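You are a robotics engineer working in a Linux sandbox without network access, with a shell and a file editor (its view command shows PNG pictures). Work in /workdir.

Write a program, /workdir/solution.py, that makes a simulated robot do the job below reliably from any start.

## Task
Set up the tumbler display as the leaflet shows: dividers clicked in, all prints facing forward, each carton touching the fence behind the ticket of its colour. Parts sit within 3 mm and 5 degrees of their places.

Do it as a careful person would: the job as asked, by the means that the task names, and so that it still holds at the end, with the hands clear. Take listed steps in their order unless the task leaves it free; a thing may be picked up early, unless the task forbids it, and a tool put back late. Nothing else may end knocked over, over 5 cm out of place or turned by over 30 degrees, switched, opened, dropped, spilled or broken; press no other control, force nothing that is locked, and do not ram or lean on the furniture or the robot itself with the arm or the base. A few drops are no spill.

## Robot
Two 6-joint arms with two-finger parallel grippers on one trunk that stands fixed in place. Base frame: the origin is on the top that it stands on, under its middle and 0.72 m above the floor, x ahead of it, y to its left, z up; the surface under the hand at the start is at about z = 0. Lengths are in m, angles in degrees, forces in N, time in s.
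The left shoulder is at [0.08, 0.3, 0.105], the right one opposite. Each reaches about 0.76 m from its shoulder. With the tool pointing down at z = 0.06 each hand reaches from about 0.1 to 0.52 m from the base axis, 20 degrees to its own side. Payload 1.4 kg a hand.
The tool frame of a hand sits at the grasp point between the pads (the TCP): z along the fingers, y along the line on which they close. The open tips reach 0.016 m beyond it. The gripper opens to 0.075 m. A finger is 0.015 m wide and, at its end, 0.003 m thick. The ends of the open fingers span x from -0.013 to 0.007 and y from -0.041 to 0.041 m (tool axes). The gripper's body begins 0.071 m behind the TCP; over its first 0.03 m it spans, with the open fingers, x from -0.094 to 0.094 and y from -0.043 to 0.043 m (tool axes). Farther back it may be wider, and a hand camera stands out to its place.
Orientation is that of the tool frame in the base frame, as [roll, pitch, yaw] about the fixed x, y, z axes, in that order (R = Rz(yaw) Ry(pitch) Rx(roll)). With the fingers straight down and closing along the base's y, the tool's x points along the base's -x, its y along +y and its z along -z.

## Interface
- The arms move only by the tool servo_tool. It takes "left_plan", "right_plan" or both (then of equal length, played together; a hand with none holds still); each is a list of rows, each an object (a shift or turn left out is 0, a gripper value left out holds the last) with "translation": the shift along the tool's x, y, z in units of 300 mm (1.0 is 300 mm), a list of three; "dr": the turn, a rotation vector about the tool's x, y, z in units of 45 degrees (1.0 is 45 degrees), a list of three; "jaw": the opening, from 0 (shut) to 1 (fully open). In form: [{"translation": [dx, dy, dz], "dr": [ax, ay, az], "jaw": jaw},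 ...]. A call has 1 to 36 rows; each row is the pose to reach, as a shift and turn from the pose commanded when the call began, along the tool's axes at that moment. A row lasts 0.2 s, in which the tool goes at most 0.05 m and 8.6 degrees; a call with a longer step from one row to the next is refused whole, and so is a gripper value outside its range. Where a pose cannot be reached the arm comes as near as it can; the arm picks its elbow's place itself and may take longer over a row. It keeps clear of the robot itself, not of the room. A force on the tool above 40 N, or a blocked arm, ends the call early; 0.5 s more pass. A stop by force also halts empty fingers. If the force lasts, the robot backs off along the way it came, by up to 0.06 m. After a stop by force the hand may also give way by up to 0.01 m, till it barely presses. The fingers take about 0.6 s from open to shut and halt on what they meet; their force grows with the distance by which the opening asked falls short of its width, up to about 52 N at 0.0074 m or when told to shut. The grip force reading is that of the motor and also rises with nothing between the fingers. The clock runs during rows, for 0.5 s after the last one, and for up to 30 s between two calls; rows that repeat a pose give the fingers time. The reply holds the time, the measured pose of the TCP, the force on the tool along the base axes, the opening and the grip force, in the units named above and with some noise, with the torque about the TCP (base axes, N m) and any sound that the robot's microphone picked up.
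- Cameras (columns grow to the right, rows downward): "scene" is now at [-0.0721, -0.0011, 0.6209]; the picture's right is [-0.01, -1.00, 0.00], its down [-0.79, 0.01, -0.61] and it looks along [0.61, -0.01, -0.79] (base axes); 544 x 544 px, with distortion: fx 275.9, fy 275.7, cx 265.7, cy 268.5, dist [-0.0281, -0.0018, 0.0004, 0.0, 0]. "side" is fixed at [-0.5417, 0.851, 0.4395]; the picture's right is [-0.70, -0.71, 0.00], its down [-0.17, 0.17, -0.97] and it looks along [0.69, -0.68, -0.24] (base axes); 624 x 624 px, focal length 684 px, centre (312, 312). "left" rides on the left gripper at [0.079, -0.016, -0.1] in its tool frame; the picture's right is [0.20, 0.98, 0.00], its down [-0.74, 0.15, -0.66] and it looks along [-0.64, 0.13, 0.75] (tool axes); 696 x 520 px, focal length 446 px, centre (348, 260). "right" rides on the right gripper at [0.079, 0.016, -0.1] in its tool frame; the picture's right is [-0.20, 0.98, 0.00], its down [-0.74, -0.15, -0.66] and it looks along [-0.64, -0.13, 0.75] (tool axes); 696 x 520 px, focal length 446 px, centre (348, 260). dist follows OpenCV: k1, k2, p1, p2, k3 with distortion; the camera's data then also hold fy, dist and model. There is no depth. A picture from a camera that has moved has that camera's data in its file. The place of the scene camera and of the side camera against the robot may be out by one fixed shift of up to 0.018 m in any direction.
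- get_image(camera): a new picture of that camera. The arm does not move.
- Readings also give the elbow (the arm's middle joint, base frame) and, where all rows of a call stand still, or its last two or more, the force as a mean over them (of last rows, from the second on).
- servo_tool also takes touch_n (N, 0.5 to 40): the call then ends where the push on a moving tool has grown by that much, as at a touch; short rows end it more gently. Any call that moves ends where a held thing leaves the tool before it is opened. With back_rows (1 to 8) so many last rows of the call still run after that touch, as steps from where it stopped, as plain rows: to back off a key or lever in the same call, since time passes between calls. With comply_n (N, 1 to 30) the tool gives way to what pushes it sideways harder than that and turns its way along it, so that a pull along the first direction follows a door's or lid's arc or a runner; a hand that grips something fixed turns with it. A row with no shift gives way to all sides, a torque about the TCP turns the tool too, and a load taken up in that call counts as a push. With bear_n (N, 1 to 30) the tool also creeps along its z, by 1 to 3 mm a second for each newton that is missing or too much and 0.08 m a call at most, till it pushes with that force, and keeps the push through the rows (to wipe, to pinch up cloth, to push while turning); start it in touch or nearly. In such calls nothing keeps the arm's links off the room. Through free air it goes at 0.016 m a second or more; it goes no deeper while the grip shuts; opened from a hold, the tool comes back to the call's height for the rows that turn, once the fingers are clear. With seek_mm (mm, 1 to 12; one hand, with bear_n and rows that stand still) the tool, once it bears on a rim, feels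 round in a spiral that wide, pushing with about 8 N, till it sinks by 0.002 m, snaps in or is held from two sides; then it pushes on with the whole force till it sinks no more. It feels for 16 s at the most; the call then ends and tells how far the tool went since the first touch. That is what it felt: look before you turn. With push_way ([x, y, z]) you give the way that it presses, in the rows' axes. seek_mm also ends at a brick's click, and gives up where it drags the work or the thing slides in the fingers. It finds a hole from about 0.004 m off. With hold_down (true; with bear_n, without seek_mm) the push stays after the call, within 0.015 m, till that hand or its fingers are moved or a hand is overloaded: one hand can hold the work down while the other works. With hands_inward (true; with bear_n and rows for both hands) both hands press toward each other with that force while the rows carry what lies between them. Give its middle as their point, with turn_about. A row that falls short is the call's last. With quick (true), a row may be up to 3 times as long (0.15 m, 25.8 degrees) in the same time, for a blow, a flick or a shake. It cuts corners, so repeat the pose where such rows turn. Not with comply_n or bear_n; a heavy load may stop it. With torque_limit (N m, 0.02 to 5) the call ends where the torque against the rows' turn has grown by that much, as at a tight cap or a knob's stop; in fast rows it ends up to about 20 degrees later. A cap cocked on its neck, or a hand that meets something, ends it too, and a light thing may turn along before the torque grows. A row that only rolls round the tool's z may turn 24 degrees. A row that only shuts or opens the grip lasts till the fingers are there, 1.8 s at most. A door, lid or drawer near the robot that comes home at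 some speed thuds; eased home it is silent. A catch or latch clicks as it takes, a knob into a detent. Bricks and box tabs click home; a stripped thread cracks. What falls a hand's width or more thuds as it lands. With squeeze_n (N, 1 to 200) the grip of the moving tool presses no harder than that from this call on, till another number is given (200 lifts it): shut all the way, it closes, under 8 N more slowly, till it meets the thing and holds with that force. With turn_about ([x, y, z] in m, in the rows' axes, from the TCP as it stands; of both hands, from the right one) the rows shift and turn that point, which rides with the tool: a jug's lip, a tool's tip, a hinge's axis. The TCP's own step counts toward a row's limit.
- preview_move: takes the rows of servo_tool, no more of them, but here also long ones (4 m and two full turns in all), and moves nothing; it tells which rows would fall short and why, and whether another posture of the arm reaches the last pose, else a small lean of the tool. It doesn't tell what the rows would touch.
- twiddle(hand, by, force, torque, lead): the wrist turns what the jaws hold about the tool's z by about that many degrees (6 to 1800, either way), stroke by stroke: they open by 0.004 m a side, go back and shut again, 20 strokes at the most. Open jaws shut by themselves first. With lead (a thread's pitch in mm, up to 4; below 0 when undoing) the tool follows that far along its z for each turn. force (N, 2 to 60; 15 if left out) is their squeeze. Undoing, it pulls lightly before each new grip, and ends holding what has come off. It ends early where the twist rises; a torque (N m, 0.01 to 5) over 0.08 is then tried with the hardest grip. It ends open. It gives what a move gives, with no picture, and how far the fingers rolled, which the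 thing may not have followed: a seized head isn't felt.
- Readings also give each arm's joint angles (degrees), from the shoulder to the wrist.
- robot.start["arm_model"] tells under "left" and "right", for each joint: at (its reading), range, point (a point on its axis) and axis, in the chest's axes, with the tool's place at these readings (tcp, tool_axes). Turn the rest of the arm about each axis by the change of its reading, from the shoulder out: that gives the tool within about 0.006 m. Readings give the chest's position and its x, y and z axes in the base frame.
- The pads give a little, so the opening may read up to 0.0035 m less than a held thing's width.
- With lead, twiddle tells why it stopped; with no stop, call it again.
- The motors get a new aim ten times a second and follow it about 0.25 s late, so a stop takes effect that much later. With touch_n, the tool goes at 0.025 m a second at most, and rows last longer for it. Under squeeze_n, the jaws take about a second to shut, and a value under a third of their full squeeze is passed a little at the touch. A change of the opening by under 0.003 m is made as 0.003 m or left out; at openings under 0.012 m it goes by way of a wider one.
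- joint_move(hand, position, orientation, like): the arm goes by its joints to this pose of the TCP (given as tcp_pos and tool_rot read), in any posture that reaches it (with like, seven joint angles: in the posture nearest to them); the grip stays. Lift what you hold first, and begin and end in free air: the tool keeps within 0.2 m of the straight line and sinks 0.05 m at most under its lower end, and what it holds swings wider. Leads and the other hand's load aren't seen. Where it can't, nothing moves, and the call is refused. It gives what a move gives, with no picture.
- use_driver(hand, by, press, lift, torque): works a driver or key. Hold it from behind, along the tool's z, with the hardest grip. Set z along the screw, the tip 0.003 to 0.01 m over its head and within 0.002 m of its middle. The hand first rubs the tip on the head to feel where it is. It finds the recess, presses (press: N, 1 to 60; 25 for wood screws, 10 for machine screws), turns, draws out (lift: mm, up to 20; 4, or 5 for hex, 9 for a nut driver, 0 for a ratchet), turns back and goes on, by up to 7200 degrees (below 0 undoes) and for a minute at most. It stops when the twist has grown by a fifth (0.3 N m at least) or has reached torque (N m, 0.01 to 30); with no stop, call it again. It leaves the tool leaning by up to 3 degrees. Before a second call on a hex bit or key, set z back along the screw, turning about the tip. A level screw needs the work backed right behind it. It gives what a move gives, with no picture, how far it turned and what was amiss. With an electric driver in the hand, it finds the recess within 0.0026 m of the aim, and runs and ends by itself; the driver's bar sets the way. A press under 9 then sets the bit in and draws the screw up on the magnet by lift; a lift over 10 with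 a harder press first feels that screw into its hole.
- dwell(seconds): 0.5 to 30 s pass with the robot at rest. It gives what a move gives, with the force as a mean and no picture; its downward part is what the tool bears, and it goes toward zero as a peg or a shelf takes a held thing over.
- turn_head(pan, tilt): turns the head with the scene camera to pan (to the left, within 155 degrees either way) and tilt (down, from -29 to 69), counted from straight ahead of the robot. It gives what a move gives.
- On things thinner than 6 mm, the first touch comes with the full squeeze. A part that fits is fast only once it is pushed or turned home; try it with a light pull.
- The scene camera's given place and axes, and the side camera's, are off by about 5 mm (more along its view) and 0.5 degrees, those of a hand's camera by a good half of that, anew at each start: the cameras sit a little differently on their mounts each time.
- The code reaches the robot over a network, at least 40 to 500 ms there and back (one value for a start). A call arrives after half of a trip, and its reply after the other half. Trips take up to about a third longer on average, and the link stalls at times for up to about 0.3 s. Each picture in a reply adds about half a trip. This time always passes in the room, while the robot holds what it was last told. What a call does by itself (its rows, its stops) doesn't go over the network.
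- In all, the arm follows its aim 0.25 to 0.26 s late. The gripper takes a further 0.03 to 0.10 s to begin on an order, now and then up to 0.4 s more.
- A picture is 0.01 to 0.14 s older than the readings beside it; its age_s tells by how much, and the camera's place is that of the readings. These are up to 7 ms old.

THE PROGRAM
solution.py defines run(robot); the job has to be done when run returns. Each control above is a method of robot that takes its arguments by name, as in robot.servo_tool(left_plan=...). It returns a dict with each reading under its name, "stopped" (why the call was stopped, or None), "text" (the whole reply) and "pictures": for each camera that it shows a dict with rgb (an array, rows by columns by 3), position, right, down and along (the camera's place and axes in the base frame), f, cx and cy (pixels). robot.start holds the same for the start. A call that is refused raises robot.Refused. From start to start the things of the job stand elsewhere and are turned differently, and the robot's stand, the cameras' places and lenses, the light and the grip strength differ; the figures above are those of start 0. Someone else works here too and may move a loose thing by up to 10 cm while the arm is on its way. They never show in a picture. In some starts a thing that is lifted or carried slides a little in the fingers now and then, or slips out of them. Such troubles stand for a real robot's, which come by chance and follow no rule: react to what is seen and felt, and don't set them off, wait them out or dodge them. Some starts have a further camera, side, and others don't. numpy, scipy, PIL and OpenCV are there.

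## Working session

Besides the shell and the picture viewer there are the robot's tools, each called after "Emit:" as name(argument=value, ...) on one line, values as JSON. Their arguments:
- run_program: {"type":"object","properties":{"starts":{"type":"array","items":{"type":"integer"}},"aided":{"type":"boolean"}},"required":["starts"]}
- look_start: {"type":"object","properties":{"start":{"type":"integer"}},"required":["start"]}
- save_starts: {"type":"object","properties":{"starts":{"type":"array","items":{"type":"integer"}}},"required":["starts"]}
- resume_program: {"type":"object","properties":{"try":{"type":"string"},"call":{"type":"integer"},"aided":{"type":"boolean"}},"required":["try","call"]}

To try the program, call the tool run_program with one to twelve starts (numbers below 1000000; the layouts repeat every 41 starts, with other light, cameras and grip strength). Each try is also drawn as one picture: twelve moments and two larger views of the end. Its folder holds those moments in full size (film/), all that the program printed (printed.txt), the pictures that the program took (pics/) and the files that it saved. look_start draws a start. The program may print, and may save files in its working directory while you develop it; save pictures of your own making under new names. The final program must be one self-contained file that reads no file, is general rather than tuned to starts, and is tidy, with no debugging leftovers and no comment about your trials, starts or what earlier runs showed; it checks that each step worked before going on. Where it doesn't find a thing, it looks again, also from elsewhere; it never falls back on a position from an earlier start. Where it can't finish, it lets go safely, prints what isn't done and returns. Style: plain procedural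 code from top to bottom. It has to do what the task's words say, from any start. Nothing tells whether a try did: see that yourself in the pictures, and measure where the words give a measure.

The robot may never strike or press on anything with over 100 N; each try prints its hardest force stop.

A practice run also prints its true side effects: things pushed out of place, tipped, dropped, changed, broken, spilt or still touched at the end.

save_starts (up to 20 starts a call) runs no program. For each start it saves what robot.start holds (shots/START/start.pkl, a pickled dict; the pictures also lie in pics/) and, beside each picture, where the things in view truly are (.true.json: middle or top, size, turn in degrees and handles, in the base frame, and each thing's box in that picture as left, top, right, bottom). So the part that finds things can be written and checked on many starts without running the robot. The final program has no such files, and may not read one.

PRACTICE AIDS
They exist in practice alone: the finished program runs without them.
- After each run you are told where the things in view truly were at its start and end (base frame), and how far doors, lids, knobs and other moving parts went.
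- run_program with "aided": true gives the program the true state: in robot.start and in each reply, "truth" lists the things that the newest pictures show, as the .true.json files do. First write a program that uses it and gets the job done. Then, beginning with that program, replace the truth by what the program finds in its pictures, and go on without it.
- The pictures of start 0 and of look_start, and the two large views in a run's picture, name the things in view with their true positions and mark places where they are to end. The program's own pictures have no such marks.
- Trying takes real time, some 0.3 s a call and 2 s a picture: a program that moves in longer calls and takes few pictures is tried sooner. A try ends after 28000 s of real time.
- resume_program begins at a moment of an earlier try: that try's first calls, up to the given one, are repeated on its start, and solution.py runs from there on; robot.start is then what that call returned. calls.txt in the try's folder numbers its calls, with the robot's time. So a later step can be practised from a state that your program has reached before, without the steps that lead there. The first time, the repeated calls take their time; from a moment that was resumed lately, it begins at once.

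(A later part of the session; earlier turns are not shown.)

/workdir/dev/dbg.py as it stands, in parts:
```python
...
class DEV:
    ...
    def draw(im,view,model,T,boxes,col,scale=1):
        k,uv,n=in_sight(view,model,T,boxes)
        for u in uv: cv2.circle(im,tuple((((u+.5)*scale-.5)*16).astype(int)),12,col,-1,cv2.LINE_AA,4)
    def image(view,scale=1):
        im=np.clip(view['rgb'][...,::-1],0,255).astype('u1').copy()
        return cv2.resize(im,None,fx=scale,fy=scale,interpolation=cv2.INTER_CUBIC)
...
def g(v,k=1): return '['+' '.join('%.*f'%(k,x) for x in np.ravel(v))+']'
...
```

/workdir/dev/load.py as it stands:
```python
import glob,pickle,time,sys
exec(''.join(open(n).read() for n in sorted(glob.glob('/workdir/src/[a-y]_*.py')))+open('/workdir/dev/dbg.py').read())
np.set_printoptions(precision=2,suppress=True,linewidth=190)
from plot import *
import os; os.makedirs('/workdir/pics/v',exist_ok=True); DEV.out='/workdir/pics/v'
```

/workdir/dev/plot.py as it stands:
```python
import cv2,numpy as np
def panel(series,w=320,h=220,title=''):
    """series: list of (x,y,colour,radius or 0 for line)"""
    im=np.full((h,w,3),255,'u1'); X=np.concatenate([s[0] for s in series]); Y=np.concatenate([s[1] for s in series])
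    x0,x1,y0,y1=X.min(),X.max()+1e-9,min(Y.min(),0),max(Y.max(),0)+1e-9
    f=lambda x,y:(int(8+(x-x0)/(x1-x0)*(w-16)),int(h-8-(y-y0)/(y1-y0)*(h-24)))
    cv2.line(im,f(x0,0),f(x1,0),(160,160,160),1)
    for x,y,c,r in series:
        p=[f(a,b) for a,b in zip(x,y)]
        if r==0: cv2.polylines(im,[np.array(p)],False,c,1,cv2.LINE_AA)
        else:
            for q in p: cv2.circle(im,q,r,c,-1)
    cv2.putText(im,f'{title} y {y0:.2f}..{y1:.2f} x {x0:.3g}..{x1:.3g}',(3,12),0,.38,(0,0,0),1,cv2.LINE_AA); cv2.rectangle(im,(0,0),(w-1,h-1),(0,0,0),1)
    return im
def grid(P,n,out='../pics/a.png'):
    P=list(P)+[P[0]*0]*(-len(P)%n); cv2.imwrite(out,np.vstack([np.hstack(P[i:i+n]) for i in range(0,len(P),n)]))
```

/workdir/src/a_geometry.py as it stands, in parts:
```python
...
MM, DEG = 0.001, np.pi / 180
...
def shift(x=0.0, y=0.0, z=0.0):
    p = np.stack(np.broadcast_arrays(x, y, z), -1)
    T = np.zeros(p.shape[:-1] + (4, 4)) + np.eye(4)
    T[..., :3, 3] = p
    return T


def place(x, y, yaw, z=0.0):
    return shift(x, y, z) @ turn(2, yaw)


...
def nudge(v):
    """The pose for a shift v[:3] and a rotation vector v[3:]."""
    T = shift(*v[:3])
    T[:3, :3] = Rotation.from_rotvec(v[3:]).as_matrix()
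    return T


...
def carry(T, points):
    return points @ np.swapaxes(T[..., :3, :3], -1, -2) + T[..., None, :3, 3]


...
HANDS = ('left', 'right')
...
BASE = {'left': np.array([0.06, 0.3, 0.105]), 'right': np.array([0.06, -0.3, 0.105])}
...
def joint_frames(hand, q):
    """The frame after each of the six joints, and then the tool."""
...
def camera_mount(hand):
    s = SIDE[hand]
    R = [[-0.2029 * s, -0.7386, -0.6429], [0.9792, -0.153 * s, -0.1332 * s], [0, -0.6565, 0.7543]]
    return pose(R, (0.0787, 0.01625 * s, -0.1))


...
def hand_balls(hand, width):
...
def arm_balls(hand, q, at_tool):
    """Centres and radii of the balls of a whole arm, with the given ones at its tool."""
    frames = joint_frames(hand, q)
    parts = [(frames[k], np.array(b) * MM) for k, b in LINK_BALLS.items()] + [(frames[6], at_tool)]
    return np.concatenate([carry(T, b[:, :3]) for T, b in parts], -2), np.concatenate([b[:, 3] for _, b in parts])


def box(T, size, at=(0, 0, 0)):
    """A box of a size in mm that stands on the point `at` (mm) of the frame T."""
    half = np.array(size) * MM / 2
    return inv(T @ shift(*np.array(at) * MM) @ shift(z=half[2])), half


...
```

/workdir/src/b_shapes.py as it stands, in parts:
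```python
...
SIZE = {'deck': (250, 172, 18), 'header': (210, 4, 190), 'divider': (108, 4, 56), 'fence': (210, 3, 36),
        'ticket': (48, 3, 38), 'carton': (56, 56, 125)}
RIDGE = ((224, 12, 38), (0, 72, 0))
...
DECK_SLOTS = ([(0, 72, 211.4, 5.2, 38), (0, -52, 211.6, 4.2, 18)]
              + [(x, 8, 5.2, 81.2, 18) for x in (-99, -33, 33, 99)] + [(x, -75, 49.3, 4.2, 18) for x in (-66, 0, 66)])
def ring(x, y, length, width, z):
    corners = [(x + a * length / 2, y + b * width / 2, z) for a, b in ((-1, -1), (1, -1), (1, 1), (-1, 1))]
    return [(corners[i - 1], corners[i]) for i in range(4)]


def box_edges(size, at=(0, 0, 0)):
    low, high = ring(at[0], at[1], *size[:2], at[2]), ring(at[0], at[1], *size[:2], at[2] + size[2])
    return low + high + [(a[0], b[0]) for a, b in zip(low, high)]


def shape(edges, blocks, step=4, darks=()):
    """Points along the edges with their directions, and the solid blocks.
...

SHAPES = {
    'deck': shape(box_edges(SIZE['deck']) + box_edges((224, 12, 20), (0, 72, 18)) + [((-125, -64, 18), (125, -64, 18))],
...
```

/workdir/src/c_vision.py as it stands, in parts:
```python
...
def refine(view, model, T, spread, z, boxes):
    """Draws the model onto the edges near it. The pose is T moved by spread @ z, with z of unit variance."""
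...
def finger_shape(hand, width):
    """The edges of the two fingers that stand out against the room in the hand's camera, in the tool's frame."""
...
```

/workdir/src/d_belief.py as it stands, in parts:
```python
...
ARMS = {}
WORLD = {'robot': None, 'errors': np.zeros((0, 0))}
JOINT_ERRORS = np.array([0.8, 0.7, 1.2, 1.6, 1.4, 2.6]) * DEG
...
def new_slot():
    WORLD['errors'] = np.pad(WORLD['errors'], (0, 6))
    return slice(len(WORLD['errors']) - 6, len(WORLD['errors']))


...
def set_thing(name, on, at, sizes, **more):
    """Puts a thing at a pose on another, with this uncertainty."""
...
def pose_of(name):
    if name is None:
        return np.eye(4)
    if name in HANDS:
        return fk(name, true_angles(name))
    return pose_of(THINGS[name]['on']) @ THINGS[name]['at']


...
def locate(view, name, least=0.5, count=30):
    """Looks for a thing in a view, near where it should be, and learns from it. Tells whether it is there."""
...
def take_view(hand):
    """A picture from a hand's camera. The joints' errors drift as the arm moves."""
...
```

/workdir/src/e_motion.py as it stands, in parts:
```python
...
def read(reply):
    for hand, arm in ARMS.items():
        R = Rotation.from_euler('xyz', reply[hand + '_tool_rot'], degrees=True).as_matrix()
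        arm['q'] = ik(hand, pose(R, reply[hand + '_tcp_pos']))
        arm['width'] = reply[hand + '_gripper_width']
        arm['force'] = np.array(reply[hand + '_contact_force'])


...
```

```bash
cd /workdir/dev; cat > an10.py <<'EOF'
exec(open('load.py').read())
import re,collections,itertools
L=pickle.load(open(f'../runs/011_start0/log.pkl','rb')); h='left'
X=[x for x in L if x[0]=='preview'][:130]
Q=[];Y=[];Sh=[]
for _,way,r in X:
    t=r['text']
    if 'shoulder' in t: continue
    m=re.search(r'short by ([\d.]+) m',t)
    Q.append(way[-1]); Y.append('body' in t); Sh.append(float(m[1]) if m else 0)
Q=np.array(Q);Y=np.array(Y); P,rad=arm_balls(h,Q,hand_balls(h,.075)); P=P[:,12:]; rad=rad[12:]
F=joint_frames(h,Q)[1]; U=carry(inv(F),P)
up=(np.sqrt(U[...,0]**2+U[...,1]**2+(U[...,2]-np.clip(U[...,2],0,.264))**2)-rad)
for H in (0.06,.105,.15,.2):
    d=P-BASE[h]; base=np.sqrt(d[...,0]**2+d[...,1]**2+np.maximum(P[...,2]-H,0)**2)-rad
    best=min(((((base.min(1)<a)|(up.min(1)<b))&~Y).sum()+3*(~((base.min(1)<a)|(up.min(1)<b))&Y).sum(),a,b) for a in np.arange(.03,.12,.002) for b in np.arange(0,.1,.002)); print(H,best)
d=P-BASE[h]; base=np.sqrt(d[...,0]**2+d[...,1]**2+np.maximum(P[...,2]-.105,0)**2)-rad
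for i in np.argsort(base.min(1))[8:56]:
    k=base[i].argmin(); print(int(Y[i]),Sh[i],g(base[i].min()/MM,0),k,g((P[i,k]-[.06,.3,0])/MM,0),g(up[i].min()/MM,0),up[i].argmin(),g(U[i,up[i].argmin()]/MM,0))
EOF
python3 an10.py
```

```text
0.06 (np.int64(11), np.float64(0.08200000000000005), np.float64(0.044))
0.105 (np.int64(12), np.float64(0.03), np.float64(0.044))
0.15 (np.int64(12), np.float64(0.03), np.float64(0.044))
0.2 (np.int64(19), np.float64(0.03), np.float64(0.044))
1 0.021 [48] 33 [-20 -66 106] [30] 33 [17 -26 -40]
0 0 [49] 33 [42 53 125] [42] 33 [23 58 -7]
1 0.038 [50] 26 [37 60 70] [42] 30 [71 17 -8]
1 0.009 [51] 33 [57 -36 130] [33] 33 [46 9 -27]
0 0 [52] 33 [40 61 116] [49] 33 [11 69 0]
1 0.012 [55] 26 [76 -8 95] [41] 26 [35 47 -22]
1 0.012 [56] 14 [62 -10 137] [41] 14 [39 24 -31]
0 0 [57] 30 [62 20 165] [44] 30 [73 19 -5]
0 0 [58] 33 [32 -71 122] [48] 33 [32 -59 -14]
1 0.019 [59] 19 [40 -60 113] [39] 19 [34 -8 -41]
0 0 [59] 33 [32 63 144] [48] 33 [4 69 52]
1 0.041 [60] 28 [-20 -69 141] [43] 28 [63 -6 -10]
1 0.005 [61] 30 [84 -41 106] [42] 30 [65 19 -28]
0 0 [61] 22 [37 44 163] [52] 22 [63 36 -2]
0 0 [62] 33 [82 -10 119] [46] 33 [54 39 -0]
0 0 [63] 33 [53 -21 166] [49] 33 [67 20 19]
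0 0 [66] 31 [37 -56 176] [53] 31 [81 -8 -25]
0 0 [66] 32 [57 -39 175] [54] 32 [84 -1 -15]
0 0 [67] 33 [88 -11 101] [48] 33 [29 21 -59]
0 0 [68] 35 [51 40 151] [60] 20 [35 62 -40]
0 0 [69] 22 [-33 -82 119] [54] 22 [30 -52 -45]
0 0 [69] 33 [62 -52 144] [51] 33 [71 -8 11]
0 0 [69] 6 [77 5 104] [42] 33 [42 47 89]
1 0.015 [70] 33 [9 -55 177] [25] 33 [12 -44 72]
1 0.033 [70] 33 [38 -9 188] [15] 33 [33 15 77]
0 0 [72] 3 [70 -34 113] [53] 3 [51 17 -24]
1 0.009 [72] 22 [-12 -92 101] [58] 22 [28 -60 -42]
1 0.004 [74] 14 [31 -72 144] [29] 33 [37 33 105]
0 0 [74] 33 [77 40 143] [66] 33 [28 83 26]
0 0 [77] 33 [94 -26 99] [58] 33 [67 -25 -33]
0 0 [79] 11 [49 -20 178] [70] 7 [69 36 -8]
0 0 [79] 33 [100 11 98] [66] 33 [39 69 -35]
1 0.007 [80] 33 [44 -91 65] [70] 33 [65 -13 -62]
0 0 [80] 31 [0 -104 147] [62] 31 [88 -7 -32]
0 0 [81] 0 [79 -34 47] [57] 33 [60 50 78]
1 0.025 [82] 33 [63 6 185] [11] 33 [29 14 86]
0 0 [82] 15 [10 -62 178] [74] 15 [78 -42 -1]
0 0 [84] 33 [24 -98 134] [65] 33 [62 -7 -60]
0 0 [85] 15 [-65 -42 167] [76] 15 [70 -56 2]
0 0 [85] 31 [31 -110 129] [66] 31 [92 8 -31]
0 0 [87] 33 [83 69 85] [77] 33 [16 81 -54]
0 0 [88] 33 [55 94 108] [76] 33 [38 81 -37]
0 0 [89] 19 [-85 -38 150] [76] 28 [81 -43 -31]
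1 0.009 [89] 31 [72 -68 174] [71] 30 [94 -8 -41]
0 0 [89] 19 [85 -39 148] [74] 19 [70 45 -29]
0 0 [89] 33 [48 -93 140] [70] 33 [53 -74 37]
0 0 [89] 33 [90 4 168] [62] 33 [75 35 48]
0 0 [90] 33 [-1 -96 159] [74] 33 [69 -65 29]
```

```bash
cd /workdir/dev; cat > an11.py <<'EOF'
exec(open('load.py').read())
L=pickle.load(open(f'../runs/011_start0/log.pkl','rb'))
X=[x for x in L if x[0]=='pic']
print([(i,x[2][:12]) for i,x in enumerate(X)])
grid([cv2.resize(X[i][3]['rgb'][...,::-1],None,fx=.68,fy=.68,interpolation=cv2.INTER_AREA) for i in (7,9,12,13,15,21,22,24,27,28,33,35)],4)
EOF
python3 an11.py
```

```text
[(0, 'park'), (1, 'park'), (2, 'scene'), (3, 'display deck'), (4, 'display deck'), (5, 'display deck'), (6, 'front fence('), (7, 'front fence('), (8, 'front fence('), (9, 'front fence('), (10, 'front fence('), (11, 'front fence('), (12, 'front fence('), (13, 'front fence('), (14, 'front fence('), (15, 'front fence('), (16, 'front fence('), (17, 'front fence('), (18, 'display deck'), (19, 'display deck'), (20, 'display deck'), (21, 'front fence('), (22, 'front fence('), (23, 'front fence('), (24, 'front fence('), (25, 'front fence('), (26, 'front fence('), (27, 'yellow price'), (28, 'yellow price'), (29, 'yellow price'), (30, 'yellow price'), (31, 'yellow price'), (32, 'yellow price'), (33, 'little tumbl'), (34, 'little tumbl'), (35, 'little tumbl'), (36, 'little tumbl'), (37, 'little tumbl'), (38, 'little tumbl')]
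```

View /workdir/pics/a.png

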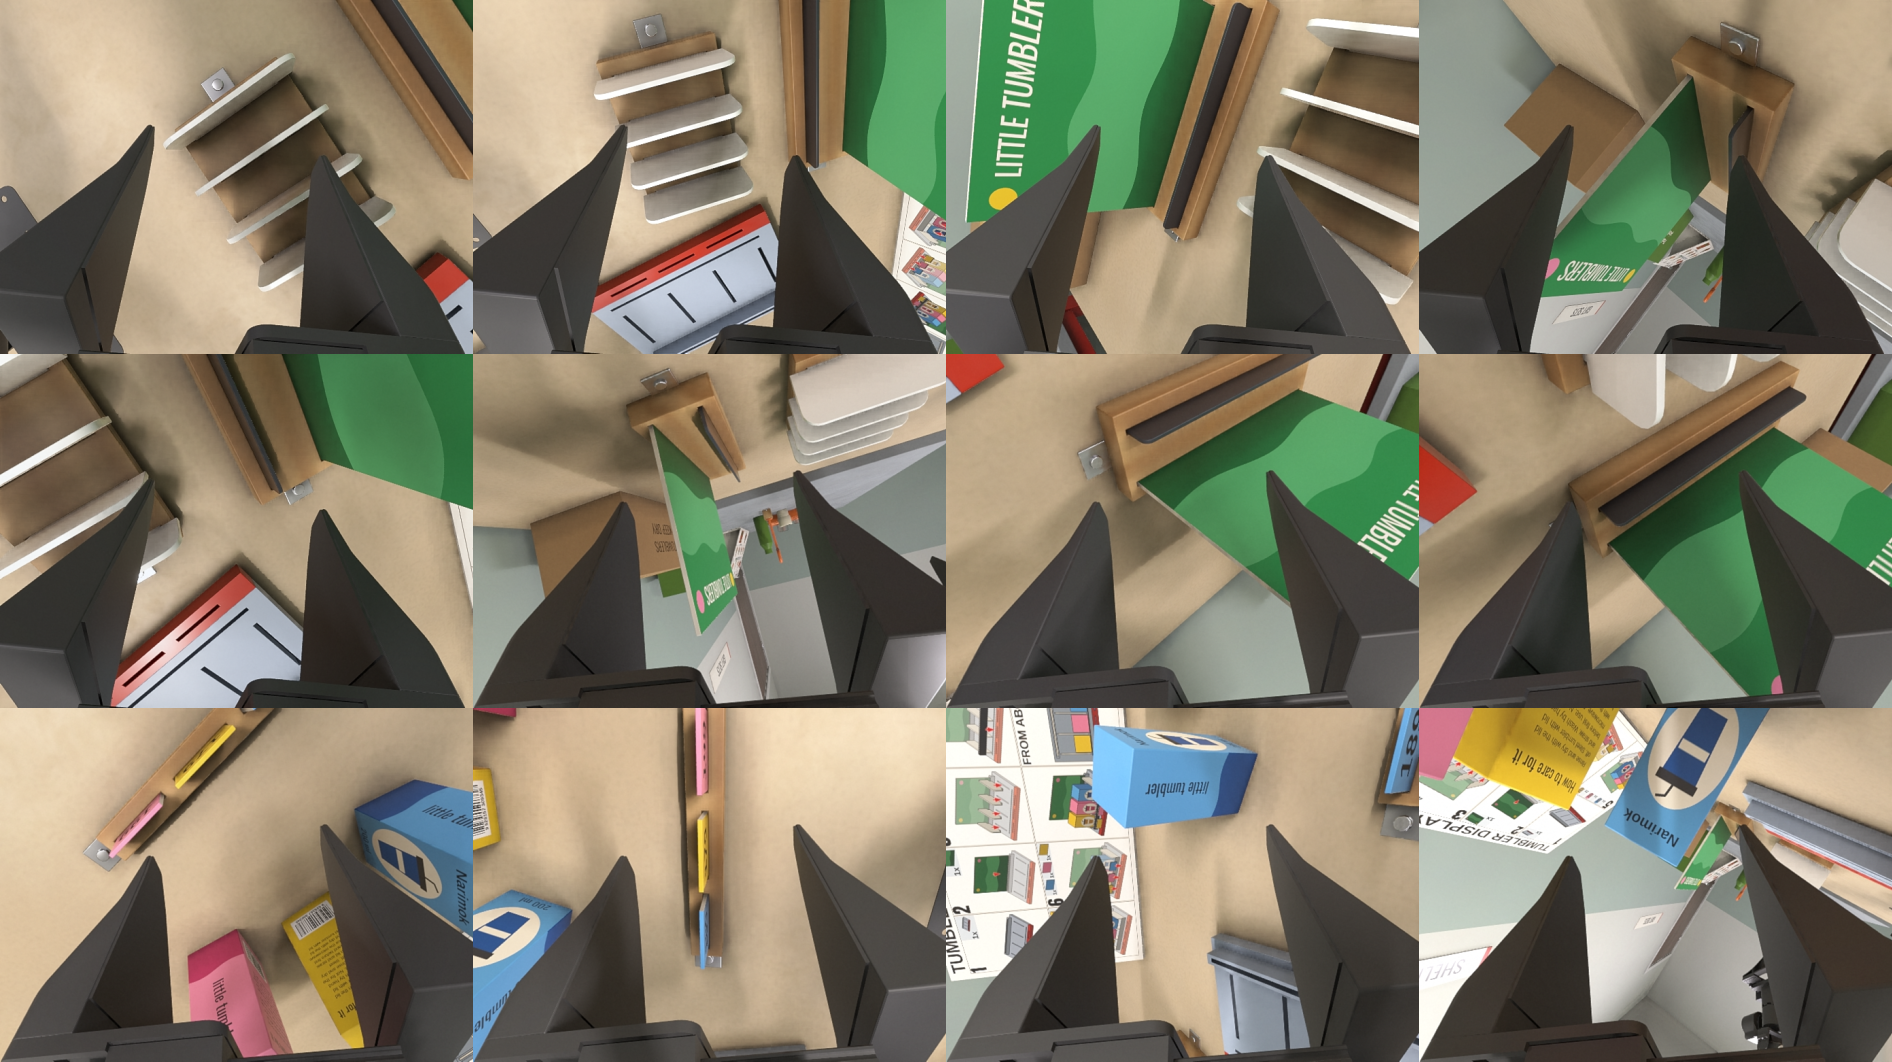

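```bash
cd /workdir/src; python3 - <<'EOF'
s=open('b_shapes.py').read()
a=s.index("SHAPES = {")
s=s[:a]+'''def plate(size, radius=0, tab=None):
    """An upright plate with round upper corners, which may stand on a tab (length, height)."""
    length, thick, height = size
    foot, low = tab or (length, 0)
    half = [(0, 0), (foot / 2, 0), (foot / 2, low), (length / 2, low)]
    half += [(length / 2 - radius * (1 - np.cos(a)), height - radius * (1 - np.sin(a))) for a in np.arange(4) * 30 * DEG]
    half.append((0, height))
    lines = [(a, b) for a, b in zip(half, half[1:]) if a != b]
    edges = [((k * a[0], y, a[1]), (k * b[0], y, b[1])) for a, b in lines for k in (-1, 1) for y in (-thick / 2, thick / 2)]
    corners = {half[1], half[3], half[-2]} - ({half[-2]} if radius else set())
    edges += [((k * x, -thick / 2, z), (k * x, thick / 2, z)) for x, z in corners for k in (-1, 1)]
    blocks = [((min(foot, length - 2 * radius), thick, height), (0, 0, 0)),
              ((length, thick, height - low - radius), (0, 0, low))]
    return shape(edges, blocks[:2 if radius else 1], 2 + length / 100)


def block(size, at=(0, 0, 0)):
    return shape(box_edges(size, at), [(size, at)], 3)


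SHAPES = {
    'deck': shape(box_edges(SIZE['deck']) + box_edges((224, 12, 20), (0, 72, 18)) + [((-125, -64, 18), (125, -64, 18))],
                  [(SIZE['deck'], (0, 0, 0)), RIDGE], 5, sum((ring(*slot) for slot in DECK_SLOTS), [])),
    'header': plate(SIZE['header']),
    'divider': plate(SIZE['divider'], 12, (80, 10)),
    'fence': plate(SIZE['fence'], 6),
    'ticket': plate(SIZE['ticket']),
    'carton': block(SIZE['carton']),
}

'''
open('b_shapes.py','w').write(s)
EOF
cd ../dev; cat > an12.py <<'EOF'
exec(open('load.py').read())
class R:
    def get_image(self,camera): return {'pictures':{camera:self.p}}
WORLD['robot']=rb=R(); DEV.quiet=True
L=pickle.load(open(f'../runs/011_start0/log.pkl','rb'))
for h in HANDS:
    ARMS[h]=dict(q=np.zeros(6),seen=np.zeros(6),bias=np.zeros(6),slot=new_slot(),width=.075); WORLD['errors'][ARMS[h]['slot'],ARMS[h]['slot']]=np.diag(JOINT_ERRORS**2)
    set_thing(h+' camera',h,camera_mount(h),(3,3,3,.3,.3,.3)); set_thing(h+' fingers',h,np.eye(4),[0]*6,shape=finger_shape(h,.075))
set_thing('deck',None,place(.279,.031,-168*DEG),(1,1,.1,.02,.02,.5),shape=SHAPES['deck'])
def merge(parts):
    return {'points':np.vstack([carry(T,m['points']) for m,T in parts]),'ways':np.vstack([m['ways'] for m,T in parts]),'dark':np.concatenate([m['dark'] for m,T in parts]),'blocks':[(s,np.array(a)+T[:3,3]/MM) for m,T in parts for s,a in m['blocks']]}
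G={'D':(lambda p:merge([(block(p[:3]),np.eye(4))]+[(plate((p[5],p[7],p[6]),p[3],(80,p[4])),shift(0,y,.006)) for y in (-.06,-.02,.02,.06)]),[100,150,16,12,10,108,56,4],place(.31,.27,0)),
   'H':(lambda p:merge([(block((p[0],p[1]+p[2],p[3]),(0,(p[2]-p[1])/2,0)),np.eye(4)),(SHAPES['header'],shift(z=.005)),(plate((210,3,p[5]),p[4]),shift(0,-.046,.005))]),[226,58,12,21,6,36],place(.484,.3,-np.pi/2)),
   'T':(lambda p:merge([(block(p[:3]),np.eye(4))]+[(SHAPES['ticket'],shift(x,0,.005)) for x in (-.062,0,.062)]),[190,20,17],place(.27,-.28,-np.pi/2))}
for k,(fn,p,T) in G.items(): set_thing(k,None,T,(3,3,.1,.02,.02,.5),shape=fn(p))
V={k:[] for k in G}
for i,x in enumerate([x for x in L if x[0]=='pic']):
    if x[1]=='scene': continue
    _,h,tag,rb.p,w=x; v=take_view(h)
    if tag=='park': v['clear']=v['bare']; locate(v,h+' fingers'); continue
    if tag[:4]=='disp': locate(v,'deck'); continue
    k='D' if i<12 else 'H' if i<27 else 'T'
    if i<33:
        ok=locate(v,k,.3); V[k].append((v,inv(pose_of(h+' camera'))@pose_of(k)))
sp=np.diag([.002]*3+[.006]*3)
ims=[]
for k,(fn,p,T) in G.items():
    p=np.array(p,float)
    def score(p,keep=False):
        m=fn(p); bx=[box(np.eye(4),*b) for b in m['blocks']]; tot=0
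        for i,(v,T) in enumerate(V[k]):
            z,_,sh,n=refine(v,m,T,sp,np.zeros(6),bx); tot+=sh
            if keep: V[k][i]=(v,T@nudge(sp@z))
        return tot/len(V[k])
    for rng,st in ((4,1),(1.5,.5),(.5,.25)):
        for j in range(len(p)):
            c=[p+np.eye(len(p))[j]*d for d in np.arange(-rng,rng+.01,st) if p[j]+d>1]; p=c[int(np.argmax([score(x) for x in c]))]; s=score(p,True)
        print(k,p,s)
    m=fn(p)
    for v,T in V[k][1:5]: im=DEV.image(v); DEV.draw(im,v,m,T,[box(np.eye(4),*b) for b in m['blocks']],(255,0,0)); ims.append(cv2.resize(im,None,fx=.68,fy=.68,interpolation=cv2.INTER_AREA))
grid(ims,4)
EOF
time python3 an12.py
```

```text
D [100. 150.  16.  11.  10. 108.  56.   4.] 0.9256660351291736
D [100.  150.   15.5  11.5  10.  107.5  55.5   4. ] 0.9307865204720641
D [ 99.75 149.5   15.25  11.5   10.   107.5   55.5    4.  ] 0.9351442683320426
H [227.  58.  13.  21.   5.  36.] 0.8449269158364151
H [227.   58.   13.   21.    4.5  36. ] 0.8458419853227145
H [227.    58.    13.25  21.     4.75  36.  ] 0.8457013138077669
T [191.  19.  13.] 0.6908570213229167
T [189.5  19.   12. ] 0.703698032252127
T [189.5   19.25  12.25] 0.7039674374469592
real	0m37.299s
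user	0m34.529s
sys	0m0.751s
```

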